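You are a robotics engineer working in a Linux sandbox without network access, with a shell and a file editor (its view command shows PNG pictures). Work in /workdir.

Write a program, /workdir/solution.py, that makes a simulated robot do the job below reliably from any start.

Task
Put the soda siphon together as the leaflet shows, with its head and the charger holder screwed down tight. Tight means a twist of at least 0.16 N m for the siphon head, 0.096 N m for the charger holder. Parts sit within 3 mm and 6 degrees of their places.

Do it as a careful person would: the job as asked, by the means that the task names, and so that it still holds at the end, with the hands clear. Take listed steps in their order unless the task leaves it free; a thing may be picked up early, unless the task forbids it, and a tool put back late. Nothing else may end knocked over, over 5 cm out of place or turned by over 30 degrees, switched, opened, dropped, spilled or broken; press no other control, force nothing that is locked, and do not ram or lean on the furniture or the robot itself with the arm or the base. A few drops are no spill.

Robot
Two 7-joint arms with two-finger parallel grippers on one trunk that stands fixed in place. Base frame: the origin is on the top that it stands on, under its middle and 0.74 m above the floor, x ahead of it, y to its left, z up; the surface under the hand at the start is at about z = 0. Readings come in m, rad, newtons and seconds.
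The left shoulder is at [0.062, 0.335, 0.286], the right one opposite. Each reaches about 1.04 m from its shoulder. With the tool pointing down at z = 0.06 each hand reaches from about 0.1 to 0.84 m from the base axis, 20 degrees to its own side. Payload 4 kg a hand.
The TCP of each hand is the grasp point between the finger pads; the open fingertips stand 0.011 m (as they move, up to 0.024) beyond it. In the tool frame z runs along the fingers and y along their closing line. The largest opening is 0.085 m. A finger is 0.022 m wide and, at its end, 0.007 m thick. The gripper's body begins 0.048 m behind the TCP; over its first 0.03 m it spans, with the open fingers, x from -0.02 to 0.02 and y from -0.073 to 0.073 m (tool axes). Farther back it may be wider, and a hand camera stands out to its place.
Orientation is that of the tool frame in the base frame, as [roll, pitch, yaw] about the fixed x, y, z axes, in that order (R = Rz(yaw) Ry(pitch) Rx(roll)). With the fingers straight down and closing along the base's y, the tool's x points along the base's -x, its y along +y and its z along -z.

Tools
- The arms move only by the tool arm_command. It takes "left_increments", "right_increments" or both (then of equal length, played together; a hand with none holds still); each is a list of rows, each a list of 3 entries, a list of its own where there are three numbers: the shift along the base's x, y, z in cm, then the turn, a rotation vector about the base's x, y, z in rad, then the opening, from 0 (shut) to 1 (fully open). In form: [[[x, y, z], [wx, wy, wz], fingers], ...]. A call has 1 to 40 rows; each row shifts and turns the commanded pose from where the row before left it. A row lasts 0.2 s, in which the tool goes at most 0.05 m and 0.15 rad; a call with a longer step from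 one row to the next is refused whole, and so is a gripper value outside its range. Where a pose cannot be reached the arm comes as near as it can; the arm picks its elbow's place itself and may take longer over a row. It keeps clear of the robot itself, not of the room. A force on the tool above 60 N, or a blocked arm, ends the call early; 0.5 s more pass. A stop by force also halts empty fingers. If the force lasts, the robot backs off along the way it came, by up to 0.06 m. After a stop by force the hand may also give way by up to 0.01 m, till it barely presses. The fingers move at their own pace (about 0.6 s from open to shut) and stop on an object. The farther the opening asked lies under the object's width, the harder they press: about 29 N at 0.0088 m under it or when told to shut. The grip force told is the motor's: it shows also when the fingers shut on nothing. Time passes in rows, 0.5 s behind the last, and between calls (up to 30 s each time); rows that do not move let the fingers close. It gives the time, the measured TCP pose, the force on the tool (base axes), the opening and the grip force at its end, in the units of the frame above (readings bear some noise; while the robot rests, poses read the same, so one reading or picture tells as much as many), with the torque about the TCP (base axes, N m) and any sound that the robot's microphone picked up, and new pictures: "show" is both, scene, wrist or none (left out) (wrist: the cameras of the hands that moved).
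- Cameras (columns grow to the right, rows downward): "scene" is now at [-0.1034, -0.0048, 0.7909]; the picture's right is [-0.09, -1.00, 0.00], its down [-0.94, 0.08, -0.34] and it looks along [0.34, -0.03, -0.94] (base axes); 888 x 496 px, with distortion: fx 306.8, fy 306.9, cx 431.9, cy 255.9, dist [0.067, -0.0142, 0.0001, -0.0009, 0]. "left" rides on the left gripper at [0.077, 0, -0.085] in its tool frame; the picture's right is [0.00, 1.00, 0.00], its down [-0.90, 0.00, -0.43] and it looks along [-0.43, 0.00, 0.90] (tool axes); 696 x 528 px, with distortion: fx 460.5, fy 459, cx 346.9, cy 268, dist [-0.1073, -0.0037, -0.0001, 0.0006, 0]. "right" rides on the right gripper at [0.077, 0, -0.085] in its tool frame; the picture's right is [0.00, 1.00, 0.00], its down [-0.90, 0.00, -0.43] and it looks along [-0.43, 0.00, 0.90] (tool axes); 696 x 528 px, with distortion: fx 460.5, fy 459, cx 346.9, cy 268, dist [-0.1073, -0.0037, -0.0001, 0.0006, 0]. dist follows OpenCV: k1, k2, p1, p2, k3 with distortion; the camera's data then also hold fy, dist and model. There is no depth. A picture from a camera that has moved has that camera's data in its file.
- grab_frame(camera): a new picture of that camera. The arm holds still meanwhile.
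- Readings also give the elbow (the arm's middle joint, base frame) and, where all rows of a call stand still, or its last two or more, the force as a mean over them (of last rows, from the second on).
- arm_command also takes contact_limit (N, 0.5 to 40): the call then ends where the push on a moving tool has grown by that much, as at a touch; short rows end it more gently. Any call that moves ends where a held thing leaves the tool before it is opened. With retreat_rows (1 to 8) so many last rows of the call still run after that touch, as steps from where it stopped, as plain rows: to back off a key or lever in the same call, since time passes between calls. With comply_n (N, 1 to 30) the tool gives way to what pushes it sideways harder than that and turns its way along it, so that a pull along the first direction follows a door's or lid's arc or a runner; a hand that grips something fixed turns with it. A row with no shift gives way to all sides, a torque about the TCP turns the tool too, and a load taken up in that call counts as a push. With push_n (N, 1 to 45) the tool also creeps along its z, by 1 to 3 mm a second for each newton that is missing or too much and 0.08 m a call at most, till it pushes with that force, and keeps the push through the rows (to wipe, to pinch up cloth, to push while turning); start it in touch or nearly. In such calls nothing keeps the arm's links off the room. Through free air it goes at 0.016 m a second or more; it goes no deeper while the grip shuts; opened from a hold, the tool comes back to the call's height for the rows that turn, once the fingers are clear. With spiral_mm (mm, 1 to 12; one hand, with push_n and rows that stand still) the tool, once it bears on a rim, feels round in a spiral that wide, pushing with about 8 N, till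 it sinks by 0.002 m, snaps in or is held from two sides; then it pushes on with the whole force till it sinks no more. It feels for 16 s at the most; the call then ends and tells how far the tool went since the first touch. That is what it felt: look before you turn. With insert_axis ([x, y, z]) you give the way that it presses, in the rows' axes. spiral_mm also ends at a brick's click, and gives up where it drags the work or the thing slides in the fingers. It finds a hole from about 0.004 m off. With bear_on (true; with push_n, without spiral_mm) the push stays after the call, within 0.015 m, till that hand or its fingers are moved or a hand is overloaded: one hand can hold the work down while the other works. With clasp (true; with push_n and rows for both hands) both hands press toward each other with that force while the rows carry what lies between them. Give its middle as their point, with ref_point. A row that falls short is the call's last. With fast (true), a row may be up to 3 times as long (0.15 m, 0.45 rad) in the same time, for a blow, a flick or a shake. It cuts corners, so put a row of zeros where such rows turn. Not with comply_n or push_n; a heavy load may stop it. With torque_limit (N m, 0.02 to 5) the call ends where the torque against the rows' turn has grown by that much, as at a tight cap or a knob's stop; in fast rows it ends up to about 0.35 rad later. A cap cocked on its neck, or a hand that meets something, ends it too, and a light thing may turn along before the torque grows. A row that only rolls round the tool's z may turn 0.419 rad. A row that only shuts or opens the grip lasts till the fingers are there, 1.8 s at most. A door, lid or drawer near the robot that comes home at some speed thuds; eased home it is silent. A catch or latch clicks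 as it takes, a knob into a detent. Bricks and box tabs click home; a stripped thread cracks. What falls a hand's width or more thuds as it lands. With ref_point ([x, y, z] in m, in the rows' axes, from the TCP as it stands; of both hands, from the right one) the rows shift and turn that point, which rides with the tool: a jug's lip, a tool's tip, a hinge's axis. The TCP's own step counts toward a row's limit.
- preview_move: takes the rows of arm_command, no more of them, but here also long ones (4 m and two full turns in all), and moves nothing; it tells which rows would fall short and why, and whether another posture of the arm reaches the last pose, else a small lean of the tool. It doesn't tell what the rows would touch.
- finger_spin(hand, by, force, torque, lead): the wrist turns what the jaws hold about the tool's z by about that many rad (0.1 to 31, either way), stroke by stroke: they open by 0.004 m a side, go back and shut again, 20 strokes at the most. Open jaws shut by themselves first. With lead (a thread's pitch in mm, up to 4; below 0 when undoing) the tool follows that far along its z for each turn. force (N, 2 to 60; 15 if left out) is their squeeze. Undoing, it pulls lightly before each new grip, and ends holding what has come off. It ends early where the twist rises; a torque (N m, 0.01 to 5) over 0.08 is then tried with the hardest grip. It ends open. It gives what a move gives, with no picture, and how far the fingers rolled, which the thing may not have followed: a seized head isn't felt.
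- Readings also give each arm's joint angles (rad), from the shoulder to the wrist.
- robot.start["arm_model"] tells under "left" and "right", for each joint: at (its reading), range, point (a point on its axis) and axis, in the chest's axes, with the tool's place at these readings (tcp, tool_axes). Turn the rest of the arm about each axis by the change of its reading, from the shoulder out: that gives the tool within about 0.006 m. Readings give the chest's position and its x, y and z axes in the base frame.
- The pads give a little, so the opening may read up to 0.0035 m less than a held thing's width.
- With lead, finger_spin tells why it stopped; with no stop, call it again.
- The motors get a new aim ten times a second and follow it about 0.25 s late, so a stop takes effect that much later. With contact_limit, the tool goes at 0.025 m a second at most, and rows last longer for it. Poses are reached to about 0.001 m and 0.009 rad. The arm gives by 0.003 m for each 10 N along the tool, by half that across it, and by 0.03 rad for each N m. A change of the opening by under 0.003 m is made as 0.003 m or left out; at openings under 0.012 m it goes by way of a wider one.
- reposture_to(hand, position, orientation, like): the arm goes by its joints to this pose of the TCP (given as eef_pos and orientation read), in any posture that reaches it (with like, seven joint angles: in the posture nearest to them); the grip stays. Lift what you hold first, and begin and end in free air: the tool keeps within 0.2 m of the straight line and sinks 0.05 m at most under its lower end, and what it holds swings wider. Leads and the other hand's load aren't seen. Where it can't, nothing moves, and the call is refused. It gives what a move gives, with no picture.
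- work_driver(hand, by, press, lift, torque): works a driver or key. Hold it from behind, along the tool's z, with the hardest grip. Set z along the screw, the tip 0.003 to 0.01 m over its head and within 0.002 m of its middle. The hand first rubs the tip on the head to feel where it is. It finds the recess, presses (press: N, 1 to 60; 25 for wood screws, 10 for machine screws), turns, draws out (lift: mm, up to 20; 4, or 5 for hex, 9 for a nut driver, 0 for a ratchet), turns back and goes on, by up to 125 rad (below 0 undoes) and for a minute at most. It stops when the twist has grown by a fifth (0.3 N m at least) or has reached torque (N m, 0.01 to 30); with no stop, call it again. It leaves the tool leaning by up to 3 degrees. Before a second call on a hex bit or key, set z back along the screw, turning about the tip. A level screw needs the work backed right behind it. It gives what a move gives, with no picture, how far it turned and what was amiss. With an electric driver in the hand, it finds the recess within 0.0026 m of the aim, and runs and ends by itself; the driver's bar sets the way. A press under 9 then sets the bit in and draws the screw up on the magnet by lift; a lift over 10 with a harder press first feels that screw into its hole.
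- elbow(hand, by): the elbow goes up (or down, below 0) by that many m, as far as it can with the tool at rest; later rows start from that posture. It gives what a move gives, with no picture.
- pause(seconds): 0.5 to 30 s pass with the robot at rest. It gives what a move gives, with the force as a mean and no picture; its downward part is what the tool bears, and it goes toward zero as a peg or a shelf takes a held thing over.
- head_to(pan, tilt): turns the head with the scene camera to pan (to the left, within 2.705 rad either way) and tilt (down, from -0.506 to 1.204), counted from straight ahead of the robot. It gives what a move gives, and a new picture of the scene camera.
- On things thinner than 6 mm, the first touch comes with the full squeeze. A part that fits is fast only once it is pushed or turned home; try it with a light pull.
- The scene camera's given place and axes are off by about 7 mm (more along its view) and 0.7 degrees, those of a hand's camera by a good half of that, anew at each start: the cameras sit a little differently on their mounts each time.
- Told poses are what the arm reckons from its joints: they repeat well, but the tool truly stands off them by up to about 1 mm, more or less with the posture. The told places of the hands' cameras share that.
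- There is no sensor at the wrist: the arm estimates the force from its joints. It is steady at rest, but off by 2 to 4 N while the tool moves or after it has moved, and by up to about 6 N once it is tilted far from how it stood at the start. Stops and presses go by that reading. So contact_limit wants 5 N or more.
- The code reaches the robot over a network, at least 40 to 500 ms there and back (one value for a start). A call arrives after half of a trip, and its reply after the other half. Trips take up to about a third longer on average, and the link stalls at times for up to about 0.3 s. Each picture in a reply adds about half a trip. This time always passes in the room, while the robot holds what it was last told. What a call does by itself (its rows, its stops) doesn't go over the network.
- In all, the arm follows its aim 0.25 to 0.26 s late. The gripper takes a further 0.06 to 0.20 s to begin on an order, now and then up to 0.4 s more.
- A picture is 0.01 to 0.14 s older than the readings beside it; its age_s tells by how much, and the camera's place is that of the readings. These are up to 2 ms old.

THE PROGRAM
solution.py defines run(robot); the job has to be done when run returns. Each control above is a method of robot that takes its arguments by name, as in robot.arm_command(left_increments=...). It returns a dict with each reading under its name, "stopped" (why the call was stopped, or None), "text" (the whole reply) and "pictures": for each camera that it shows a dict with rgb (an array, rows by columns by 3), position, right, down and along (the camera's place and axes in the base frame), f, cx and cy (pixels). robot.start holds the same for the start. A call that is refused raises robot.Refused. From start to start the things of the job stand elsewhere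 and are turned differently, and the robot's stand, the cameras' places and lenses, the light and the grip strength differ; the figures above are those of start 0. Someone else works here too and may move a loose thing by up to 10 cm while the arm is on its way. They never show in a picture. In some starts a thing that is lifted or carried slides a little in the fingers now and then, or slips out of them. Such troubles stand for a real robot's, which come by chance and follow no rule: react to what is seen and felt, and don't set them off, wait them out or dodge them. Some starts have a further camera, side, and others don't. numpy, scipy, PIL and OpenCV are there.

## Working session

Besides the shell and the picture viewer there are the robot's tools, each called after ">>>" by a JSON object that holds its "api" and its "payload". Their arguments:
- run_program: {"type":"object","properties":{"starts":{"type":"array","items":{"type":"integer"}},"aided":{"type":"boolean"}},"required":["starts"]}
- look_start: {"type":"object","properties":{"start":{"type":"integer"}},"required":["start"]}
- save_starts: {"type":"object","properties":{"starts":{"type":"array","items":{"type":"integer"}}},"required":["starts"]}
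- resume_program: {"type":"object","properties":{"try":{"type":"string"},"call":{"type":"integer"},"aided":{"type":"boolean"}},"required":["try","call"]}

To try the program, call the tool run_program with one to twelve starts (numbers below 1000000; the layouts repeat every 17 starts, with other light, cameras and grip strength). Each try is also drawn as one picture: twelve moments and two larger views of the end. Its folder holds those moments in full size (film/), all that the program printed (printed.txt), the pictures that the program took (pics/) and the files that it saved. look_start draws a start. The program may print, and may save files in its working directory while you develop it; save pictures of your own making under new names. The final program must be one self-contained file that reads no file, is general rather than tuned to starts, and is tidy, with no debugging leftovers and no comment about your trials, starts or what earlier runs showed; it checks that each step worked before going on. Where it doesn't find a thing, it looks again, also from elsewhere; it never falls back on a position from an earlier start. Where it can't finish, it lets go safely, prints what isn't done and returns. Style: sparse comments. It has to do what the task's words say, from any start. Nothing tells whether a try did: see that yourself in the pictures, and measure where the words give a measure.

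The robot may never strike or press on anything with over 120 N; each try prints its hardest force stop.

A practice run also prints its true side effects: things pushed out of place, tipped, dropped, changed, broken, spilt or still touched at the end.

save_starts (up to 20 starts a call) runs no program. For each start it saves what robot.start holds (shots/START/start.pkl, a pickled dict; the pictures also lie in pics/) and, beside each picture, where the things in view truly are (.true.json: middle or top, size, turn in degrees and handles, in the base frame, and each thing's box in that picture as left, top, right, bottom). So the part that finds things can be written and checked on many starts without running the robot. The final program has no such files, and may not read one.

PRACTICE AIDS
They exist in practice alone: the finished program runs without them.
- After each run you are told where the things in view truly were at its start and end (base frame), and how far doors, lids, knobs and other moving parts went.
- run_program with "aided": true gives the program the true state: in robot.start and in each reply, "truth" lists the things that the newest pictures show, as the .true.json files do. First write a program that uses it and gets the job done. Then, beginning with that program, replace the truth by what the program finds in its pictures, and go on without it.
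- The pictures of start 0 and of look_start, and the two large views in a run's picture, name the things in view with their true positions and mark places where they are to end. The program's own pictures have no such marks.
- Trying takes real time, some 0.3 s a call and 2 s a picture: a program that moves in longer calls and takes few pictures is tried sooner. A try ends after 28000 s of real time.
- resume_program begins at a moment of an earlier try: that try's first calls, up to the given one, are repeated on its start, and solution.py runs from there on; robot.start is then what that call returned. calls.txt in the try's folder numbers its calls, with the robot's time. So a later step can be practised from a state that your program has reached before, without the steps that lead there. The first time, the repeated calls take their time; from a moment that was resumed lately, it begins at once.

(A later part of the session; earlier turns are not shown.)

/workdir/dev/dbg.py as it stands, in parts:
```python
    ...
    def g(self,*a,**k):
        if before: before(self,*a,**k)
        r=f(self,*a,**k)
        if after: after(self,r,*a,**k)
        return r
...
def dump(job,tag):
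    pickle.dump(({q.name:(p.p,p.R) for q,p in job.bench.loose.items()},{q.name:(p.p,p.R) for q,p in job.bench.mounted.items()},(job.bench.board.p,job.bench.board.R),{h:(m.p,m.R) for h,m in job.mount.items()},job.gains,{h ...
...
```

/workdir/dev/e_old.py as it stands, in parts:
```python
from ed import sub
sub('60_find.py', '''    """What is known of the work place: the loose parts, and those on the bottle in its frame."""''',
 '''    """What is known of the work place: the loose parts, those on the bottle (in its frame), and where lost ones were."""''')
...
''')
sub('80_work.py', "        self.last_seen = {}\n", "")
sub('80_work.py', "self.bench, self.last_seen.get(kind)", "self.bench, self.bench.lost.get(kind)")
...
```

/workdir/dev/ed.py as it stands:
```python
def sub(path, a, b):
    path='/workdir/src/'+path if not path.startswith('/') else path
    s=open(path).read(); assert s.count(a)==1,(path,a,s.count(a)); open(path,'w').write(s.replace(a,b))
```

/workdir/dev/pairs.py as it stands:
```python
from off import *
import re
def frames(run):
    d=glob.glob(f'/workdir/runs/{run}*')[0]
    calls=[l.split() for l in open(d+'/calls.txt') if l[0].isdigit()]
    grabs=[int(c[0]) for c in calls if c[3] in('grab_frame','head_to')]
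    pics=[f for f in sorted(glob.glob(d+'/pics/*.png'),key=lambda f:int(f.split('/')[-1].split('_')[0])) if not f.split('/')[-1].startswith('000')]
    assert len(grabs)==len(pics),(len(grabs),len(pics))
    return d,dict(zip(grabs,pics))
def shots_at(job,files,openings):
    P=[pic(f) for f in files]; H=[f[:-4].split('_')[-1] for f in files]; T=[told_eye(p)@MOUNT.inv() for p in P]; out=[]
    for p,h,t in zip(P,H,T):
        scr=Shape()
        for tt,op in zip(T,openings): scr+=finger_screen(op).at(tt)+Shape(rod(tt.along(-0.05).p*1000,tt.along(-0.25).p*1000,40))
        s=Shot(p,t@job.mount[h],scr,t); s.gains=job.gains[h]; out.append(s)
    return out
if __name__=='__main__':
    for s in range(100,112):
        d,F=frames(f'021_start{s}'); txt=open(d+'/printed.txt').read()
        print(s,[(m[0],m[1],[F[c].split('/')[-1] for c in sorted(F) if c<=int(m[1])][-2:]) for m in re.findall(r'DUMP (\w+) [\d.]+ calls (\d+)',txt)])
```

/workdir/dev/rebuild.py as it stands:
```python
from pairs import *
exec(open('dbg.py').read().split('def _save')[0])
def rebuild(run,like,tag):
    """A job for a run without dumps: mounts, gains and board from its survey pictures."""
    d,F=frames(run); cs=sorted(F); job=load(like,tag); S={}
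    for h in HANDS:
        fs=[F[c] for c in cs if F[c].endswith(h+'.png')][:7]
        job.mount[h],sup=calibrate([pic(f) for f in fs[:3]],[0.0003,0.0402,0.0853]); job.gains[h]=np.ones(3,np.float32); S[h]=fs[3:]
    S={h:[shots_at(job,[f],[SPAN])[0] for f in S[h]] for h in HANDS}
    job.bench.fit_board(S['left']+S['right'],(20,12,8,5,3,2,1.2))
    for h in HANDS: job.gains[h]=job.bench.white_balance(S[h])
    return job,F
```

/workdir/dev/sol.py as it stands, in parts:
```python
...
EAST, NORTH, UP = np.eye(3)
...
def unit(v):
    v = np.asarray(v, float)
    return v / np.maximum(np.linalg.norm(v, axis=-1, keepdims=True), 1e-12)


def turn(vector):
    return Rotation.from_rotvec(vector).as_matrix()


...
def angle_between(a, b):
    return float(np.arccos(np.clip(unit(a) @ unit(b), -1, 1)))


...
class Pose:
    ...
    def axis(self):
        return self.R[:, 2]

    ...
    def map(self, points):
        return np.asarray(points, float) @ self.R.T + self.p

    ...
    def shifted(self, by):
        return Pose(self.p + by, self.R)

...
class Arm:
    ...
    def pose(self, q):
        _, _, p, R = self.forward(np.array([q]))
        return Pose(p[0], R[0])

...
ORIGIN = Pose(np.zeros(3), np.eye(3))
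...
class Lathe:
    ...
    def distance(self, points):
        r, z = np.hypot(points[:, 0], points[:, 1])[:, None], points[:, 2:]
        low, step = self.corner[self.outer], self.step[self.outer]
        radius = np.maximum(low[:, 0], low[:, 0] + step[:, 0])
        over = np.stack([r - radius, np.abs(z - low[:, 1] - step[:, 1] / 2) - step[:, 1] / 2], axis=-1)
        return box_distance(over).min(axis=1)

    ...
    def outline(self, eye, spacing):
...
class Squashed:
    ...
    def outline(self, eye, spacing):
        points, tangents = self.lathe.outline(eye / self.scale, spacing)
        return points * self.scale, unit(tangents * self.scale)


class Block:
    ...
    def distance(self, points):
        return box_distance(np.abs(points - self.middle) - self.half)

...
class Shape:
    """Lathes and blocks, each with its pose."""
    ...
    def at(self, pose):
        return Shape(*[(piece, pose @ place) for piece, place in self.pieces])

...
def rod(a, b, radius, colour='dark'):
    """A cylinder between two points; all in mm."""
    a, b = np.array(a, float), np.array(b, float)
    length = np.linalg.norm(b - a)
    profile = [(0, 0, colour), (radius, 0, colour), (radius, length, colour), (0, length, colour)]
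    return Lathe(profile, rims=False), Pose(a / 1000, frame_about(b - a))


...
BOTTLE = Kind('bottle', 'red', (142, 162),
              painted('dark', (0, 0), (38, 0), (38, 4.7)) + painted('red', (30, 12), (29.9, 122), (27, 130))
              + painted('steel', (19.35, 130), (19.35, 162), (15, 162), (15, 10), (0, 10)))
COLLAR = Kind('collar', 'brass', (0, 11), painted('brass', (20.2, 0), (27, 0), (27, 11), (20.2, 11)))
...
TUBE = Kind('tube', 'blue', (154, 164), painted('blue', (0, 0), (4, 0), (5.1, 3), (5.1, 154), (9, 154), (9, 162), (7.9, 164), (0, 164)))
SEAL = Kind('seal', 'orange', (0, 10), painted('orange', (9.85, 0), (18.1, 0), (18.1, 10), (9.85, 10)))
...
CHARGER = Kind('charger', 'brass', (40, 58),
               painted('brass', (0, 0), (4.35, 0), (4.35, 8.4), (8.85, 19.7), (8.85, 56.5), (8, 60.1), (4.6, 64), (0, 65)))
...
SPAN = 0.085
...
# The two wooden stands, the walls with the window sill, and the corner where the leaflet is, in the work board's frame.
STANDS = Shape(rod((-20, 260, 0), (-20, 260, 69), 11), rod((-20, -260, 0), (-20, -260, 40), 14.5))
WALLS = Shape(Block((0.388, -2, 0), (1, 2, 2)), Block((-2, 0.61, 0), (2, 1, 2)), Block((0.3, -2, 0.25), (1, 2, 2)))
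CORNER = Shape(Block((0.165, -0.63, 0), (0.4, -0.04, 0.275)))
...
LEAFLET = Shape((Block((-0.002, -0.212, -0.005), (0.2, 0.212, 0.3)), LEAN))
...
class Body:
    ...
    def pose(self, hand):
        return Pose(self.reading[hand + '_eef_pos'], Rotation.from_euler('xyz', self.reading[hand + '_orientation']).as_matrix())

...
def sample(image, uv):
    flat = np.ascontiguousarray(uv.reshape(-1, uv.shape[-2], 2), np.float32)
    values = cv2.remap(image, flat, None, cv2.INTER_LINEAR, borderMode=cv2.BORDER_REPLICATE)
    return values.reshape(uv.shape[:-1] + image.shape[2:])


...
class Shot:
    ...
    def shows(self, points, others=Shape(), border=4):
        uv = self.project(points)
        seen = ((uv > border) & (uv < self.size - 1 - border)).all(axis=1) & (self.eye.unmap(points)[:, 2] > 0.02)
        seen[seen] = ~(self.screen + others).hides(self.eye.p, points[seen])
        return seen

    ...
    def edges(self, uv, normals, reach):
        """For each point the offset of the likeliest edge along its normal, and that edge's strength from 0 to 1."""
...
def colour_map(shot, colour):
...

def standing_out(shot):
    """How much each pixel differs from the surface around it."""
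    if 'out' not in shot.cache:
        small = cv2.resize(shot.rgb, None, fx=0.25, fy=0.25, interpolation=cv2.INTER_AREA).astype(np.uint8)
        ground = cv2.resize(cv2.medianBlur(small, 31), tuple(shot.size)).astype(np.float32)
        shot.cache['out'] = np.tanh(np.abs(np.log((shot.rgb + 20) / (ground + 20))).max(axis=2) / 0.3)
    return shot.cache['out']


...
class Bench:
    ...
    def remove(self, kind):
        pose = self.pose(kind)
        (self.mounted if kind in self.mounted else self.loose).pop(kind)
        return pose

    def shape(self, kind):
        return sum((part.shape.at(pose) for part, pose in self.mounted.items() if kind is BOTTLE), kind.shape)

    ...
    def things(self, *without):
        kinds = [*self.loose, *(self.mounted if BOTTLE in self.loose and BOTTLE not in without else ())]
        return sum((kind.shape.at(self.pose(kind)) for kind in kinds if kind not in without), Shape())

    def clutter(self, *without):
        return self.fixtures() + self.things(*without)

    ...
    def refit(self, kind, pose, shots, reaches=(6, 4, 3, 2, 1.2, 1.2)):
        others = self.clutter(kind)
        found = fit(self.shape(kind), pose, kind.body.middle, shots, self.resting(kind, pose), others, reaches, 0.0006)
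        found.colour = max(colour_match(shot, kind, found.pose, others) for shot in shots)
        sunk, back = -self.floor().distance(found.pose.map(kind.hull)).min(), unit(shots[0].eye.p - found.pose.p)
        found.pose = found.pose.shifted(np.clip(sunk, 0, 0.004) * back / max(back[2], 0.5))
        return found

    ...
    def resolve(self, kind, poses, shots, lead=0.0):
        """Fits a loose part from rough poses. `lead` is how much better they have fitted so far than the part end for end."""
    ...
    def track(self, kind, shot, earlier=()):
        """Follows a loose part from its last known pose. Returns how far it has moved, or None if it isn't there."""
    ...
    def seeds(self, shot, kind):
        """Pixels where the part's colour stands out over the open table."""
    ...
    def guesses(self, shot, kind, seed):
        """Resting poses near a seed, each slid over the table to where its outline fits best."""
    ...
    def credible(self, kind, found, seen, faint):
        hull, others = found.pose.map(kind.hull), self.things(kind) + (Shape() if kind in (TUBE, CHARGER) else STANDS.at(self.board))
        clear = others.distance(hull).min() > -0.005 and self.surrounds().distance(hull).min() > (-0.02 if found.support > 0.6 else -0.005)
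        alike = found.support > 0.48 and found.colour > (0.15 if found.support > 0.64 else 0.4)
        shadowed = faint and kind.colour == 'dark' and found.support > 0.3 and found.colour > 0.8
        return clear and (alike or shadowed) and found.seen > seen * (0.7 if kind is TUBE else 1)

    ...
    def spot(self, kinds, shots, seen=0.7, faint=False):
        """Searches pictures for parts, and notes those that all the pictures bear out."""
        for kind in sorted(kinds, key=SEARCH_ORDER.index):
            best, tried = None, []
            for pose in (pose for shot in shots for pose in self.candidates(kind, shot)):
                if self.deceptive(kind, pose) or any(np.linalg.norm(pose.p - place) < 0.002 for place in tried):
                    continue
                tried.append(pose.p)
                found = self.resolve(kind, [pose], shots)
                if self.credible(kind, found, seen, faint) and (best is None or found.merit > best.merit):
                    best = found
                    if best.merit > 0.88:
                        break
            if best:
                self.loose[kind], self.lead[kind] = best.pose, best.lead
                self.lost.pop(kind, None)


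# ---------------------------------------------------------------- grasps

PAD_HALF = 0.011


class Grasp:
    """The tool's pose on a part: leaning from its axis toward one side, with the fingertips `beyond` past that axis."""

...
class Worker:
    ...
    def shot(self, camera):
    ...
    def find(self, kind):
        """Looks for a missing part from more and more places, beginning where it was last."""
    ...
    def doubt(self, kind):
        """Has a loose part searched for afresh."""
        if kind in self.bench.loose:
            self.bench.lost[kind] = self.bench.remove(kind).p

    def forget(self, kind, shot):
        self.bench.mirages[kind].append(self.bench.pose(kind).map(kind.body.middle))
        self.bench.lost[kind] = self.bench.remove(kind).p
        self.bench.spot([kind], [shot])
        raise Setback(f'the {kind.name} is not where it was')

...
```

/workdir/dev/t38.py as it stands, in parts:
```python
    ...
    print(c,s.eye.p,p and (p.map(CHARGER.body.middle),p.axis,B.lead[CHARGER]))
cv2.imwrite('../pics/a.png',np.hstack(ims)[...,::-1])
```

View /workdir/pics/a.png

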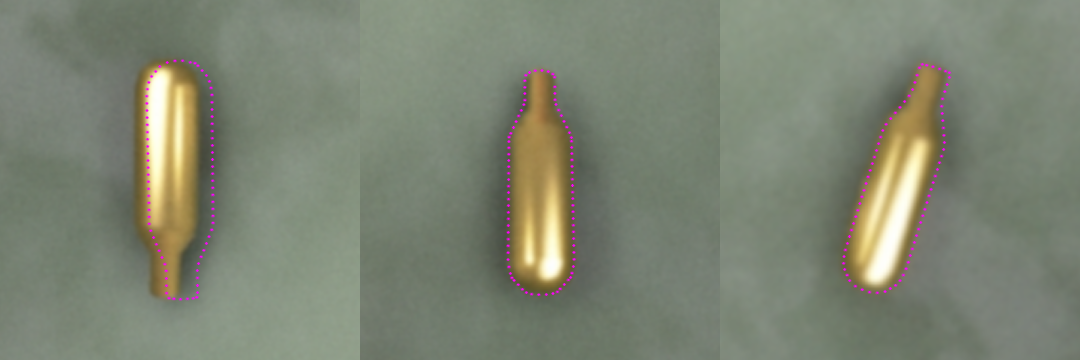

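```bash
cd /workdir/dev; cat > t39.py <<'EOF'
from rebuild import *
from multiprocessing import Pool
def contrast(B,kind,pose,shot):
    _,uv,n,_=shot.outline(kind.shape.at(pose),pose.map(kind.body.middle),B.clutter(kind))
    if len(uv)<6: return 0
    cm=colour_map(shot,kind.colour); d=2.5
    return float(np.abs(sample(cm,uv+d*n)-sample(cm,uv-d*n)).mean())
def cands(B,kind,shot):
    for seed in B.seeds(shot,kind):
        ranked=sorted(B.guesses(shot,kind,seed),key=lambda g:-g[0])
        tried=[B.refit(kind,p,[shot]) for sc,p in ranked[:4] if sc>0.1]
        best=max(tried,key=lambda f:f.merit,default=None)
        if best and best.support>0.2 and best.colour>0.3:
            f=B.resolve(kind,[best.pose],[shot]); yield f,best.support
job,F=rebuild('035_start204','032_start153','head'); B=job.bench; cs=sorted(F)
B.loose.pop(CHARGER); B.loose[BOTTLE].p[:2]=0.236,0.037; B.leaflet=LEAFLET.at(ORIGIN.shifted([0.179,-0.39,0]))
def one(c):
    s=shots_at(job,[F[c]],[SPAN])[0]; out=[]
    for k in (CHARGER,COLLAR,SEAL):
        keep=B.mounted.get(k)
        for f,s0 in cands(B,k,s):
            m=f.pose.map(k.body.middle); true=np.linalg.norm(m-[0.356,-0.136,0.018])<0.012
            hull=f.pose.map(k.hull)
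            out.append((c,k.name,true,round(s0,2),round(f.support,2),round(f.colour,2),round(f.seen,2),round(contrast(B,k,f.pose,s),2),B.credible(k,f,0.7,False),m.round(3).tolist(),round(float(B.clutter(k).distance(hull).min()),3)))
    return out
if __name__=='__main__':
    with Pool(2) as P: R=sum(P.map(one,[c for c in cs if 360<c<640]),[])
    pickle.dump(R,open('t39.pkl','wb'))
    T=[r for r in R if r[2] and r[1]=='charger']; print(len(T),len(R))
    for r in T: print(r[0],*r[3:9])
    print('false'); 
    for r in sorted([r for r in R if not (r[2] and r[1]=='charger') and r[6]>0.45],key=lambda r:-r[7])[:25]: print(*r)
EOF
timeout 560 python3 t39.py
```

```text
143 233
373 0.48 0.49 0.75 0.8 0.53 True
373 0.39 0.4 0.85 0.8 0.78 False
373 0.47 0.5 0.78 0.81 0.46 True
373 0.49 0.5 0.75 0.8 0.54 True
373 0.49 0.5 0.75 0.8 0.52 True
376 0.61 0.59 0.91 1.0 0.95 True
376 0.6 0.61 0.88 1.0 0.96 True
376 0.6 0.58 0.93 1.0 1.0 True
376 0.59 0.6 0.87 1.0 0.97 True
376 0.59 0.58 0.85 1.0 0.94 True
379 0.46 0.5 0.91 1.0 1.0 True
379 0.48 0.46 0.95 1.0 1.0 False
379 0.47 0.47 0.95 1.0 1.0 False
379 0.38 0.48 0.84 1.0 0.84 False
379 0.46 0.48 0.93 1.0 1.0 False
382 0.45 0.46 0.75 1.0 0.93 False
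382 0.46 0.44 0.74 1.0 0.92 False
382 0.46 0.45 0.75 1.0 0.92 False
382 0.45 0.45 0.75 1.0 0.95 False
385 0.46 0.45 0.68 1.0 0.53 False
385 0.46 0.45 0.68 1.0 0.53 False
385 0.47 0.46 0.67 1.0 0.48 False
385 0.45 0.46 0.68 1.0 0.54 False
388 0.51 0.49 0.86 1.0 0.98 True
388 0.54 0.51 0.85 1.0 0.99 True
388 0.53 0.5 0.85 1.0 0.98 True
388 0.5 0.51 0.85 1.0 0.99 True
388 0.52 0.47 0.79 1.0 0.97 False
391 0.48 0.49 0.94 1.0 1.0 True
391 0.48 0.48 0.95 1.0 1.0 False
391 0.48 0.49 0.96 1.0 1.0 True
391 0.38 0.47 0.92 1.0 1.0 False
391 0.48 0.46 0.96 1.0 1.0 False
394 0.43 0.42 0.76 1.0 0.94 False
394 0.44 0.43 0.65 1.0 0.62 False
394 0.47 0.43 0.76 1.0 0.92 False
394 0.42 0.45 0.77 1.0 0.94 False
397 0.48 0.48 0.75 1.0 0.77 False
397 0.48 0.48 0.74 1.0 0.79 False
397 0.48 0.48 0.8 1.0 0.81 False
397 0.48 0.47 0.75 1.0 0.8 False
400 0.48 0.45 0.82 1.0 1.0 False
400 0.46 0.44 0.82 1.0 1.0 False
400 0.48 0.45 0.82 1.0 1.0 False
400 0.41 0.48 0.82 1.0 1.0 False
400 0.48 0.47 0.77 1.0 0.98 False
403 0.51 0.53 0.7 0.83 0.36 True
403 0.51 0.51 0.72 0.82 0.33 True
403 0.5 0.46 0.74 0.82 0.48 False
403 0.41 0.41 0.86 0.83 0.8 False
403 0.45 0.47 0.74 0.82 0.47 False
406 0.52 0.39 0.69 0.19 0.66 False
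409 0.45 0.45 0.53 1.0 0.33 False
409 0.46 0.45 0.54 1.0 0.32 False
409 0.46 0.46 0.55 1.0 0.38 False
409 0.45 0.48 0.71 1.0 0.75 True
419 0.79 0.79 0.91 0.33 0.54 False
419 0.77 0.78 0.89 0.33 0.3 False
419 0.78 0.8 0.9 0.33 0.39 False
435 0.7 0.7 0.94 0.37 0.73 False
435 0.7 0.7 0.93 0.37 0.72 False
435 0.71 0.7 0.93 0.37 0.72 False
435 0.7 0.7 0.93 0.37 0.72 False
470 0.58 0.62 0.97 1.0 1.0 True
470 0.57 0.58 0.98 1.0 1.0 True
470 0.56 0.57 0.96 1.0 0.99 True
470 0.48 0.54 0.94 1.0 0.87 True
485 0.53 0.55 0.76 1.0 0.84 True
485 0.54 0.52 0.76 1.0 0.85 True
485 0.49 0.45 0.74 1.0 0.67 False
485 0.46 0.49 0.77 1.0 0.82 True
491 0.6 0.64 0.76 1.0 0.92 True
491 0.59 0.59 0.9 1.0 0.92 True
491 0.62 0.6 0.89 1.0 0.92 True
491 0.6 0.6 0.89 1.0 0.92 True
491 0.61 0.61 0.89 1.0 0.92 True
512 0.46 0.48 0.76 1.0 0.77 False
512 0.47 0.45 0.77 1.0 0.77 False
512 0.46 0.44 0.7 1.0 0.59 False
512 0.47 0.48 0.68 1.0 0.47 True
518 0.5 0.51 0.83 1.0 0.97 True
518 0.51 0.49 0.82 1.0 0.97 True
518 0.48 0.48 0.83 1.0 0.99 False
518 0.48 0.51 0.83 1.0 0.99 True
518 0.48 0.49 0.83 1.0 0.99 True
527 0.56 0.55 0.74 0.83 0.45 True
527 0.56 0.55 0.75 0.83 0.42 True
527 0.47 0.45 0.74 0.81 0.55 False
527 0.39 0.42 0.86 0.83 0.81 False
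527 0.41 0.4 0.84 0.83 0.8 False
530 0.63 0.54 0.81 0.16 0.58 False
566 0.47 0.55 0.8 1.0 0.87 True
566 0.47 0.49 0.77 1.0 0.81 True
566 0.51 0.55 0.75 1.0 0.88 True
566 0.52 0.54 0.73 1.0 0.86 True
572 0.58 0.59 0.89 1.0 0.93 True
572 0.57 0.57 0.82 1.0 0.92 True
572 0.58 0.58 0.83 1.0 0.92 True
572 0.56 0.57 0.9 1.0 0.93 True
572 0.57 0.58 0.85 1.0 0.93 True
596 0.58 0.55 0.9 1.0 0.96 True
596 0.58 0.58 0.85 1.0 0.99 True
596 0.58 0.56 0.85 1.0 0.95 True
596 0.57 0.55 0.9 1.0 0.97 True
596 0.57 0.56 0.9 1.0 0.96 True
602 0.7 0.7 0.82 1.0 1.0 True
602 0.7 0.7 0.82 1.0 1.0 True
602 0.69 0.69 0.82 1.0 1.0 True
602 0.7 0.7 0.82 1.0 1.0 True
602 0.7 0.72 0.82 1.0 1.0 True
611 0.61 0.62 0.86 0.36 0.66 False
618 0.47 0.43 0.75 0.8 0.5 False
618 0.47 0.46 0.71 0.81 0.49 False
618 0.44 0.46 0.74 0.82 0.51 False
618 0.39 0.46 0.88 0.78 0.51 False
618 0.46 0.45 0.73 0.81 0.51 False
621 0.67 0.67 0.83 0.16 0.53 False
624 0.83 0.83 1.0 0.31 0.99 False
624 0.83 0.83 1.0 0.32 0.99 False
624 0.83 0.83 1.0 0.32 0.99 False
627 0.48 0.44 0.67 1.0 0.36 False
627 0.4 0.45 0.69 1.0 0.33 False
627 0.37 0.35 0.78 1.0 0.7 False
627 0.42 0.45 0.69 1.0 0.34 False
630 0.42 0.45 0.8 1.0 0.77 False
630 0.43 0.42 0.78 1.0 0.75 False
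630 0.45 0.42 0.78 1.0 0.74 False
630 0.43 0.43 0.78 1.0 0.74 False
630 0.42 0.43 0.8 1.0 0.73 False
633 0.54 0.47 0.94 1.0 0.89 False
633 0.53 0.51 0.94 1.0 0.99 True
633 0.52 0.48 0.89 1.0 0.88 False
633 0.52 0.47 0.94 1.0 0.96 False
633 0.52 0.49 0.85 1.0 0.96 True
636 0.54 0.53 0.83 1.0 0.85 True
636 0.58 0.54 0.84 1.0 0.81 True
636 0.56 0.52 0.84 1.0 0.85 True
636 0.58 0.54 0.84 1.0 0.83 True
639 0.51 0.51 0.82 1.0 0.99 True
639 0.51 0.51 0.83 1.0 0.99 True
639 0.44 0.47 0.84 1.0 0.97 False
639 0.5 0.49 0.82 1.0 0.99 True
639 0.53 0.49 0.82 1.0 0.99 True
false
518 collar False 0.36 0.55 0.77 1.0 0.6 True [0.361, -0.134, 0.037] 0.095
636 collar False 0.51 0.58 0.81 1.0 0.59 True [0.35, -0.135, 0.037] 0.09
382 collar False 0.6 0.57 0.74 1.0 0.57 True [0.354, -0.137, 0.036] 0.092
554 charger False 0.53 0.54 0.57 0.48 0.56 False [0.289, 0.284, 0.042] -0.009
566 collar False 0.61 0.61 0.67 1.0 0.56 True [0.347, -0.122, 0.036] 0.099
394 collar False 0.64 0.65 0.76 1.0 0.55 True [0.354, -0.137, 0.036] 0.092
409 collar False 0.61 0.64 0.61 1.0 0.54 True [0.351, -0.122, 0.036] 0.099
391 collar False 0.58 0.62 0.86 1.0 0.51 True [0.356, -0.141, 0.036] 0.09
376 collar False 0.63 0.63 0.84 1.0 0.5 True [0.355, -0.139, 0.036] 0.091
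397 collar False 0.57 0.63 0.76 1.0 0.49 True [0.35, -0.135, 0.036] 0.09
379 collar False 0.58 0.6 0.84 1.0 0.48 True [0.357, -0.141, 0.036] 0.091
470 charger False 0.61 0.6 0.52 0.52 0.47 False [0.289, 0.29, 0.018] -0.008
470 collar False 0.59 0.59 0.87 1.0 0.47 True [0.362, -0.148, 0.036] 0.09
512 collar False 0.58 0.57 0.76 1.0 0.46 True [0.35, -0.135, 0.036] 0.09
542 collar False 0.51 0.69 0.48 0.6 0.46 False [0.161, -0.198, 0.036] 0.091
630 collar False 0.38 0.38 0.49 1.0 0.46 False [0.352, -0.137, 0.036] 0.089
633 collar False 0.65 0.63 0.85 1.0 0.45 True [0.359, -0.141, 0.036] 0.093
373 collar False 0.41 0.42 0.6 0.83 0.44 False [0.353, -0.14, 0.036] 0.087
406 charger False 0.31 0.31 0.46 0.83 0.44 False [0.3, -0.243, 0.042] -0.009
412 charger False 0.56 0.56 0.44 0.55 0.44 False [0.276, 0.297, 0.018] -0.009
491 collar False 0.31 0.29 0.43 1.0 0.44 False [0.36, -0.135, 0.036] 0.097
542 charger False 0.61 0.71 0.41 0.47 0.44 False [0.152, -0.207, 0.027] 0.077
403 collar False 0.38 0.39 0.6 0.86 0.43 False [0.353, -0.139, 0.036] 0.088
627 collar False 0.41 0.42 0.57 1.0 0.42 False [0.352, -0.134, 0.036] 0.09
385 collar False 0.54 0.57 0.74 1.0 0.38 True [0.35, -0.135, 0.036] 0.091
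```

```bash
cd /workdir; cat > /tmp/e.py <<'EOF'
from ed import sub
sub('60_find.py','''def standing_out(shot):''','''def colour_step(shot, kind, pose, others):
    """How sharply the part's colour ends at its outline."""
    _, uv, normals, _ = shot.outline(kind.shape.at(pose), pose.map(kind.body.middle), others)
    if len(uv) < 6:
        return 0.0
    inner, outer = (sample(colour_map(shot, kind.colour), uv + side * normals) for side in (-2.5, 2.5))
    return float(np.abs(inner - outer).mean())


def standing_out(shot):''')
sub('60_find.py','''        sunk, back = ''','''        if kind is CHARGER:
            # Its polished rim mirrors the table and gives poor edges.
            found.support += 0.5 * max(0, *(colour_step(shot, kind, found.pose, others) - 0.5 for shot in shots))
        sunk, back = ''')
EOF
PYTHONPATH=dev python3 /tmp/e.py; cat src/*.py > dev/sol.py; cd dev; cat > t40.py <<'EOF'
from rebuild import *
from multiprocessing import Pool
job,F=rebuild('035_start204','032_start153','head'); B=job.bench; cs=sorted(F)
B.loose.pop(CHARGER); B.loose[BOTTLE].p[:2]=0.236,0.037; B.leaflet=LEAFLET.at(ORIGIN.shifted([0.179,-0.39,0]))
M=np.array([0.356,-0.1358,0.018]); A=unit([0.465,-0.885,0])
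def err(p): return None if p is None else ((1000*(p.map(CHARGER.body.middle)-M)).round(1).tolist(),round(np.degrees(angle_between(p.axis,A))))
def one(c):
    s=shots_at(job,[F[c]],[SPAN])[0]; B.loose.pop(CHARGER,None)
    B.spot([CHARGER],[s]); p=B.loose.get(CHARGER); vis=s.shows(M+np.outer([-0.03,0,0.03],A),B.clutter(CHARGER)).all(); out=[]
    if vis:
        rng=np.random.default_rng(c)
        for flip in (1,-1):
            R=turn((np.arctan2(flip*A[1],flip*A[0])+np.pi/2+rng.normal()*0.1)*UP)@CHARGER.lying[0]; q=Pose([0,0,0],R); q=q.shifted(M+rng.normal(size=3)*[0.003,0.003,0]-q.map(CHARGER.body.middle))
            B.loose[CHARGER]=q; B.lead[CHARGER]=0.01; r=B.track(CHARGER,s); out.append(None if r is None else err(B.loose[CHARGER]))
    return c,vis,round(float(np.linalg.norm(s.eye.p-M)),2),err(p),out
if __name__=='__main__':
    with Pool(2) as P: R=P.map(one,[c for c in cs if 360<c<762])
    for r in R:
        if r[1] or r[3]: print(*r)
EOF
timeout 560 python3 t40.py
```

```text
373 False 0.42 ([-0.2, -1.1, -0.2], 6) []
376 True 0.24 ([0.6, -1.2, 0.5], 2) [([0.5, -1.1, 0.4], 3), ([0.6, -1.1, 0.2], 1)]
379 True 0.25 ([-0.2, -0.4, 0.6], 4) [([-0.2, -0.5, 0.5], 3), ([-0.2, -0.4, 0.5], 3)]
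382 True 0.39 ([-0.3, 0.5, -0.1], 0) [([-0.4, 0.4, -0.1], 1), ([-0.5, 0.5, -0.1], 1)]
385 True 0.4 ([-0.9, 2.0, 1.2], 4) [([-0.7, 1.8, 0.4], 3), ([-3.2, 0.0, -0.1], 0)]
388 True 0.4 ([1.2, 0.2, -0.0], 1) [([1.2, 0.1, -0.1], 1), ([1.2, 0.1, -0.1], 0)]
391 True 0.25 ([-0.4, -0.2, 0.6], 4) [([-0.4, -0.2, 0.5], 3), None]
394 True 0.39 ([-0.1, 0.5, -0.1], 2) [([-0.5, 0.4, -0.0], 1), ([-0.0, 0.6, -0.1], 2)]
397 True 0.4 ([-0.4, 1.9, 0.5], 2) [([-0.0, 1.2, -0.1], 1), ([-0.2, 1.5, 0.1], 1)]
400 True 0.4 ([1.4, 0.6, -0.1], 0) [([1.4, 0.6, -0.1], 0), ([1.4, 0.6, -0.2], 0)]
403 False 0.42 ([-0.7, -1.0, -0.2], 5) []
409 True 0.47 ([0.7, -0.1, 4.3], 11) [None, ([0.7, -1.1, -0.1], 0)]
470 True 0.37 ([2.7, -3.5, 1.5], 8) [([2.0, -1.7, 0.9], 5), ([1.4, -0.3, 1.4], 8)]
485 True 0.47 ([-1.6, -0.0, 0.1], 2) [([-1.6, -0.3, -0.0], 2), ([-1.4, -0.4, 0.0], 2)]
491 True 0.46 ([-0.3, -0.2, -0.1], 1) [([-0.3, -0.1, 0.0], 1), ([-0.4, -0.3, -0.2], 1)]
512 True 0.4 ([-0.2, 1.7, 0.4], 2) [([-0.2, 1.7, 0.2], 1), ([-0.2, 1.8, 0.4], 1)]
518 True 0.4 ([0.2, 0.3, -0.0], 1) [([0.1, 0.4, -0.1], 1), ([0.1, 0.3, -0.2], 1)]
527 False 0.42 ([-0.9, -1.5, -0.1], 4) []
566 True 0.46 ([-0.3, -1.0, 2.1], 6) [None, ([-0.7, -0.0, -0.1], 1)]
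572 True 0.46 ([-0.4, 0.2, 0.0], 1) [([-0.4, 0.2, -0.0], 1), ([-0.5, 0.3, -0.1], 1)]
596 True 0.39 ([0.2, -0.3, -0.1], 0) [([0.1, -0.2, -0.1], 0), None]
602 True 0.39 ([-0.1, -0.3, 0.2], 1) [([-0.1, -0.3, 0.2], 1), ([-0.1, -0.3, 0.0], 1)]
618 False 0.42 ([-0.5, -0.5, -0.2], 5) []
627 True 0.41 ([-1.4, -0.0, 0.4], 5) [([-1.3, -0.1, -0.0], 4), ([0.2, 0.8, 0.0], 1)]
630 True 0.42 ([-1.8, -0.4, 0.3], 6) [([-1.8, -0.3, 0.1], 6), ([-1.0, 0.2, 0.1], 5)]
633 True 0.42 ([1.1, 1.3, 1.5], 8) [([1.9, -0.5, 0.2], 2), ([1.6, 0.4, 0.7], 4)]
636 True 0.4 ([-0.3, 1.6, 1.3], 4) [([-1.7, -0.2, -0.0], 3), ([-0.3, 2.4, 0.1], 172)]
639 True 0.4 ([0.8, 0.3, -0.1], 1) [([0.7, 0.3, -0.1], 1), ([0.8, 0.3, -0.2], 1)]
654 True 0.41 ([-0.8, -2.3, -0.0], 5) [None, ([-0.3, -2.3, -0.1], 4)]
657 False 0.42 ([-0.4, -1.1, -0.0], 5) []
660 True 0.4 ([0.7, -1.1, -0.1], 0) [([0.8, -1.3, 0.0], 1), ([0.9, -1.4, -0.2], 0)]
672 True 0.4 ([0.9, -0.8, 0.1], 1) [([0.9, -0.6, 0.0], 1), ([0.8, -0.6, 0.0], 1)]
684 True 0.47 ([-1.6, 0.2, 0.3], 2) [None, ([-1.2, -1.5, 0.1], 2)]
723 True 0.4 ([2.2, -2.9, 0.9], 5) [([1.6, -2.3, 0.5], 3), ([1.6, -2.2, 0.5], 4)]
726 True 0.42 ([2.2, -3.0, 0.7], 5) [([2.3, -3.2, 0.5], 3), ([2.2, -3.0, 0.4], 3)]
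729 True 0.35 ([0.7, -1.9, 0.7], 4) [([0.9, -2.3, 0.3], 2), ([0.6, -0.5, 1.2], 6)]
732 True 0.46 ([-1.0, -4.2, 0.5], 4) [([-1.0, -4.3, 0.4], 4), ([-1.1, -4.1, 0.4], 4)]
741 True 0.37 ([1.1, -2.5, 0.6], 4) [([1.1, -2.5, 0.5], 3), ([0.0, -0.0, 1.7], 9)]
```

```bash
cd /workdir/dev; sed -n 752,768p ../runs/035_start204/calls.txt; cat > t41.py <<'EOF'
from rebuild import *
exec(open("dbg.py").read().split("def _save")[0])
d,F=frames('035_start204'); cs=sorted(F); ims=[]
for c in [c for c in cs if 748<c<775][:8]:
    im=cv2.resize(cv2.imread(F[c]),(464,352)); cv2.putText(im,f'{c} {F[c].split("/")[-1]} {pic(F[c])["position"]}',(4,14),0,0.5,(0,255,255),1); ims.append(im)
ims+=[0*ims[0]]*(8-len(ims))
cv2.imwrite('../pics/a.png',np.vstack([np.hstack(ims[i:i+4]) for i in (0,4)]))
EOF
python3 t41.py
```

```text
752 1774.8 s reposture_to
753 1775.1 s grab_frame
754 1779.0 s reposture_to
755 1782.8 s reposture_to
756 1783.1 s grab_frame
757 1784.8 s arm_command
758 1785.1 s grab_frame
759 1786.6 s arm_command
760 1788.9 s arm_command
761 1790.3 s arm_command
762 1792.2 s arm_command
763 1793.8 s arm_command
764 1795.3 s reposture_to
765 1797.9 s reposture_to
766 1799.3 s arm_command
767 1799.6 s grab_frame
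768 1801.2 s reposture_to
```

View /workdir/pics/a.png

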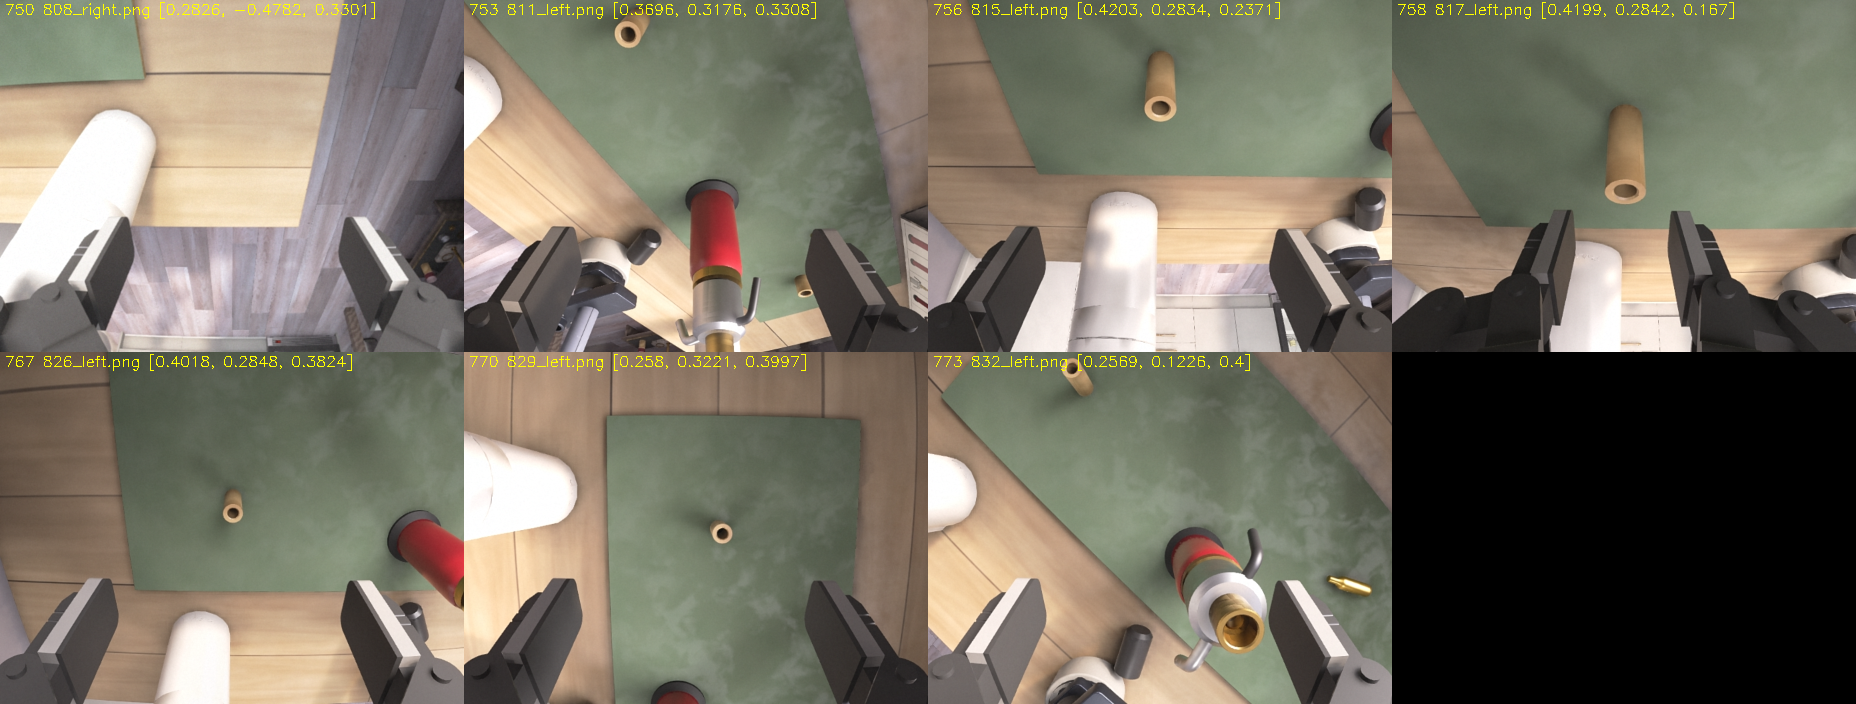

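```bash
cd /workdir; cat > /tmp/e.py <<'EOF'
from ed import sub
sub('30_shapes.py',"""STANDS = Shape(rod((-20, 260, 0), (-20, 260, 69), 11), rod((-20, -260, 0), (-20, -260, 40), 14.5))
""","""STAND_OF = {TUBE: rod((-20, 260, 0), (-20, 260, 69), 11), CHARGER: rod((-20, -260, 0), (-20, -260, 40), 14.5)}
STANDS = Shape(*STAND_OF.values())
""")
sub('60_find.py',"""        hull, others = found.pose.map(kind.hull), self.things(kind) + (Shape() if kind in (TUBE, CHARGER) else STANDS.at(self.board))
""","""        stands = Shape(*[stand for part, stand in STAND_OF.items() if part is not kind or found.pose.axis[2] < 0.9])
        hull, others = found.pose.map(kind.hull), self.things(kind) + stands.at(self.board)
""")
sub('60_find.py',"""                self.lost.pop(kind, None)
""","""                self.lost.pop(kind, None)

    def lose(self, kind, shots=()):
        \"\"\"Gives up a part's pose. Unless the pictures show the part anew, that place is noted as a mirage.\"\"\"
        pose = self.remove(kind)
        self.lost[kind] = pose.p
        self.spot([kind], shots)
        if kind in self.lost:
            self.mirages[kind].append(pose.map(kind.body.middle))
""")
sub('80_work.py',"""            self.bench.lost[kind] = self.bench.remove(kind).p

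    def forget(self, kind, shot):
        self.bench.mirages[kind].append(self.bench.pose(kind).map(kind.body.middle))
        self.bench.lost[kind] = self.bench.remove(kind).p
        self.bench.spot([kind], [shot])
""","""            self.bench.lose(kind)

    def forget(self, kind, shot):
        self.bench.lose(kind, [shot])
""")
EOF
PYTHONPATH=dev python3 /tmp/e.py; cat src/*.py > dev/sol.py
for s in 205 206 207 208 209 210 211 212 213 214 215; do echo "== $s"; awk '{printf "%s", substr($4,1,1)}' runs/035_start$s/calls.txt | cut -c60-; echo; done
```

```text
== 205
ggaggaggaaggaaggaaggrrrgagaaaagarrrrgaraggaggaggaaggaaggaaggrrgagaaaagarrgarggaggaggaggaaggaaggaaggrrrgagaaaagarrrgarggaggaggaaggaggaaggrrrgagaaaagarrrrgarggaggaggaggaaggaaggrrrgagaaargagaagfgfgfgfgaagrgagaaaaaaaaaaarrragrragrrgagaaaagarrrgarggaggaggaaggaaggaaggrrrrgagaaaagarrrgarggaggaggaggaggaggaaggaaggrrgagaaargagaagfgfgfgfgfgaaaarragrragrr

== 206
aaagrrrgagaaaagarrrgaraggaggaggaaggaaggaaggrrrgagaaaagarrrgarggaggaggaggaggaaggaaggaaggrrgagaaaagrrrgarggaggaggaggaggaaggaaggaaggrrrgagaaaagarrrgaraggaggaggaaggaggaggaggaggaaggaggaaggrrrgrrgagaaaagarrrgarrggaggaggaggaaggaaggrrrrgagaaargagaagfgfgfgfgaagrgagaaaaaaaaaaarrragrragrrgagaaaagarrrgarggaggaggaaggaaggaaggrrrgagaaaagaagaaaaaagrrrgagaaaagarrrrgarggaggaggaggaggaaggaaggrrrgagaaargagaagfgfgfgfgfgaaaarrragrragrr

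== 207
aggaaggaaggaaggrrgagaaaagarrrgaraggaggaggaggaaggaaggaaggrrgagaaaagarrgarggaggaggaaggaaggaaggrrrgagaaaagarrrgarggaggaggaaggaggaaggrrrgagaaaagarrrrgaraggaggaggaggaggaaggaaggrrgagaaargagaagfgfgfgfgfgaagrgagaaaaaaaaaaarrragrragrrgagaaaagarrrrgarggaggaggaaggaaggaaggrrrgagaaaagaagaaaaaagrrgagaaaagarrrgarggaggaggaggaggaggaaggaaggrrgagaaargagaagfgfgfgfgfgfgaaaarragrragrr

== 208
aggaaggaaggaaggrrrgagaaaagarrrgaraggaggaggaaggaaggaaggrrgagaaaagrrrgaraggaggaggaaggaaggaaggrrrgagaaaagarrrgarraggaggaggaggaaggaggaaggrrgagaaaagarrrgaraggaggaggaggaaggaaggrrrgagaaargagaagfgfgfgfgaagrgagaaaaaaaaaaarragrragrrgagaaaagarrrgarggaggaggaaggaaggaaggrrrgagaaaagarrrrgarggaggaggaggaaggaaggrrrgagaaargagaagfgfgfgfgfgaaaarrrrragrragrr

== 209
rgagaaaagarrrgarrggaggaggaaggaaggaaggrrrrgagaaaagarrrgarggaggaggaaggaaggaaggrrgagaaaagarrrgaraggaggaggaaggaaggaaggrrrgagaaaaarragrrgagaaaagarrrgarggaggaggaaggaggaaggrrrgagaaaagarrrgarggaggaggaggaggaggaaggaaggrrgagaaargagaagfgfgfgfgaagrgagaaaaaaaaaaarrrragrragrrgagaaaagarrrgarggaggaggaaggaaggaaggrrrgagaaaagarrrgarggaggaggaggaaggaaggrrgagaaargagaagfgfgfgfgfgaaaarragrragrr

== 210
gaggaaggaaggaaggrrrgagaaaagarrrgarggaggaggaaggaaggaaggrrgagaaaagrrrgarggaggaggaaggaaggaaggrrrgagaaaagarrrgarggaggaggaaggaggaaggrrrgagaaaagarrrrrgarggaggaggaggaaggaaggrrrgagaaargagaagfgfgfgfgfgaagrgagaaaaaaaaaaarrrragrragrrgagaaaagarrrgarggaggaggaaggaaggaaggrrrgagaaaagaagaaaaaagrrgagaaaagarrrgarggaggaggaggaggaaggaaggrrgagaaargagaagfgfgfgfgfgfgaaaarragrragrr

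== 211
gagaaaagarrrgaraggaggaggaggaaggaaggaaggrrrgagaaaagarrrgarggaggaggaggaaggaaggaaggrrgagaaaagarrgarggaggaggaaggaaggaaggrrrgagaaaagarrrgarggaggaggaggaaggaggaaggrrgagaaaagarrrgaraggaggaggaggaaggaaggrrrrgagaaargagaagfgfgfgfgfgaagrgagaaaaaaaaaaarrrgagaaargagaagfgfgaagrgagaaaaaaaaaaarrrgagaaargagaagfgfgaagrgagaaaaaaaaaaarrragrragrrgagaaaagarrrgarggaggaggaaggaaggaaggrrrgagaaaagarrrrrgaraggaggaggaggaaggaaggrrgagaaargagaagfgfgfgfgfgaaaarrragrragr

== 212
rgagaaaagarrrgarrggaggaggaggaggaaggaaggaaggrrgagaaaagarrrgaraggaggaggaggaggaaggaaggaaggrrgagaaaagargaraggaggaggaggaggaaggaaggaaggrrrgagaaaagarrrgarggaggaggaggaaggaggaaggrrrgagaaaagarrrrgaraggaggaggaggaggaaggaaggrrrrrrgagaaargagaagfgfgfgfgfgaagrgagaaaaaaaaaaarrragrragrrgagaaaagarrrgarggaggaggaaggaaggaaggrrrgagaaaagarrrgarggaggaggaggaaggaaggrrgagaaargagaagfgfgfgfgfgfgaaaarrragrragrr

== 213
gaggaggaggaaggaaggaaggrrrrrrrrgagaaaagarrrrrrgarggaggaggaggaaggaaggaaggrrgagaaaagarrgaraggaggaggaaggaaggaaggrrgagaaaaarragrrgagaaaagarrrgarggaggaggaaggaggaaggrrgagaaaagarrrgaraggaggaggaggaaggaaggrrgagaaargagaagfgfgfgfgaagrgagaaaaaaaaaaarrrragrragrrgagaaaagarrrgarggaggaggaaggaaggaaggrrrgagaaaagaagaaaaaagrrrgagaaaagarrrgaraggaggaggaggaaggaaggrrrrrgagaaargagaagfgfgfgfgfgfgaaaarrrragrragrr

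== 214
gaggaaggaaggaaggrrgagaaaagarrgaraggaggaggaaggaaggaaggrrgagaaaagrrrgarggaggaggaaggaaggaaggrrrgagaaaagarrrgaraggaggaggaaggaggaaggrrrgagaaaagarrrgarggaggaggaggaaggaaggrrrgagaaargagaagfgfgfgfgaagrgagaaaaaaaaaaarrrgagaaargagaagfgfgaagrgagaaaaaaaaaaarrragrragrrgagaaaagarrrgarggaggaggaaggaaggaaggrrrgagaaaagarrrgarggaggaggaggaaggaaggrrrrgagaaargagaagfgfgfgfgfgaaaarrrrragrragrr

== 215
garrrgagrrgagaaaagarrrgarggaggaggaggaaggaaggaaggrrrgagaaaagarrrgaraggaggaggaaggaaggaaggrrgagaaaagrrgarggaggaggaaggaaggaaggrrrgagaaaagarrrgarggaggaggaaggaggaaggrrrrgagaaaagarrrrrrgarggaggaggaggaggaaggaaggrrrgagaaargagaagfgfgfgfgaagrgagaaaaaaaaaaarrrragrragrrgagaaaagarrrgarrrggaggaggaaggaaggaaggrrrrrrrrgagaaaagarrrrrrgarggaggaggaggaaggaaggrrrgagaaargagaagfgfgfgfgfgaaaarrragrragr
```

```bash
cd /workdir; python3 - <<'EOF'
for s in (211,214,205,210):
    L=[l.split() for l in open(f'runs/035_start{s}/calls.txt') if l[0].isdigit()]
    S=''.join(l[3][0] for l in L); i=-1
    while (i:=S.find('grgagaaaaaaaaaaa',i+1))>0:
        print(s,'first a call',L[i+5][0],[round(float(L[j][1])-float(L[j-1][1]),1) for j in range(i+5,i+16)],L[i+4][3:])
EOF
ls runs/035_start211/pics | sed -n 1,3p; grep -h "arm_command stopped\|torque" runs/032*/printed.txt | cut -c1-200 | head -8; grep -c "does not get tight" runs/0[23]*/printed.txt | grep -v ":0"
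```

```text
211 first a call 287 [1.3, 2.1, 1.8, 2.4, 1.0, 1.6, 5.3, 1.2, 1.5, 1.2, 1.5] ['grab_frame']
211 first a call 325 [1.3, 2.1, 1.8, 1.5, 1.3, 1.8, 4.0, 1.1, 1.5, 1.3, 1.5] ['grab_frame']
211 first a call 363 [1.1, 2.1, 1.7, 7.4, 1.3, 1.8, 1.5, 1.2, 1.5, 1.1, 1.4] ['grab_frame']
214 first a call 255 [1.3, 2.1, 1.7, 1.4, 1.3, 1.7, 4.8, 1.1, 1.4, 1.3, 1.5] ['grab_frame']
214 first a call 293 [1.3, 2.0, 1.7, 1.3, 1.0, 1.7, 1.4, 1.0, 1.4, 1.2, 2.2] ['grab_frame']
205 first a call 265 [1.1, 2.0, 1.8, 1.5, 1.1, 1.7, 1.2, 0.9, 1.4, 1.0, 1.3] ['grab_frame']
210 first a call 259 [1.7, 2.4, 2.0, 1.7, 1.4, 1.8, 1.7, 1.5, 1.8, 1.5, 1.8] ['grab_frame']
000_left.json
000_left.png
000_right.json
      ! arm_command stopped in row 5 (right hand): the held thing left the tool; the commanded pose is now the measured one sound None t 121.4
      ! arm_command stopped in row 4 (left hand): the force on the tool changed by as much as was asked; the commanded pose now lies on the row's line, as far along as the tool got sound None t 232.5
      ! arm_command stopped in row 4 (left hand): the held thing left the tool; the commanded pose is now the measured one sound None t 252.2
      ! arm_command stopped in row 7 (left hand): the force on the tool changed by as much as was asked; the commanded pose now lies on the row's line, as far along as the tool got sound None t 338.5
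      ! arm_command stopped in row 4 (left hand): the force on the tool changed by as much as was asked; the commanded pose now lies on the row's line, as far along as the tool got sound None t 341.2
      ! arm_command stopped in row 7 (right hand): the force on the tool changed by as much as was asked; the commanded pose now lies on the row's line, as far along as the tool got sound None t 378.6
      ! arm_command stopped in row 7 (right hand): the force on the tool changed by as much as was asked; the commanded pose now lies on the row's line, as far along as the tool got sound None t 391.7
      ! arm_command stopped in row 7 (right hand): the force on the tool changed by as much as was asked; the commanded pose now lies on the row's line, as far along as the tool got sound None t 404.9
runs/032_start146/printed.txt:1
runs/032_start148/printed.txt:2
runs/032_start149/printed.txt:1
runs/032_start152/printed.txt:1
```

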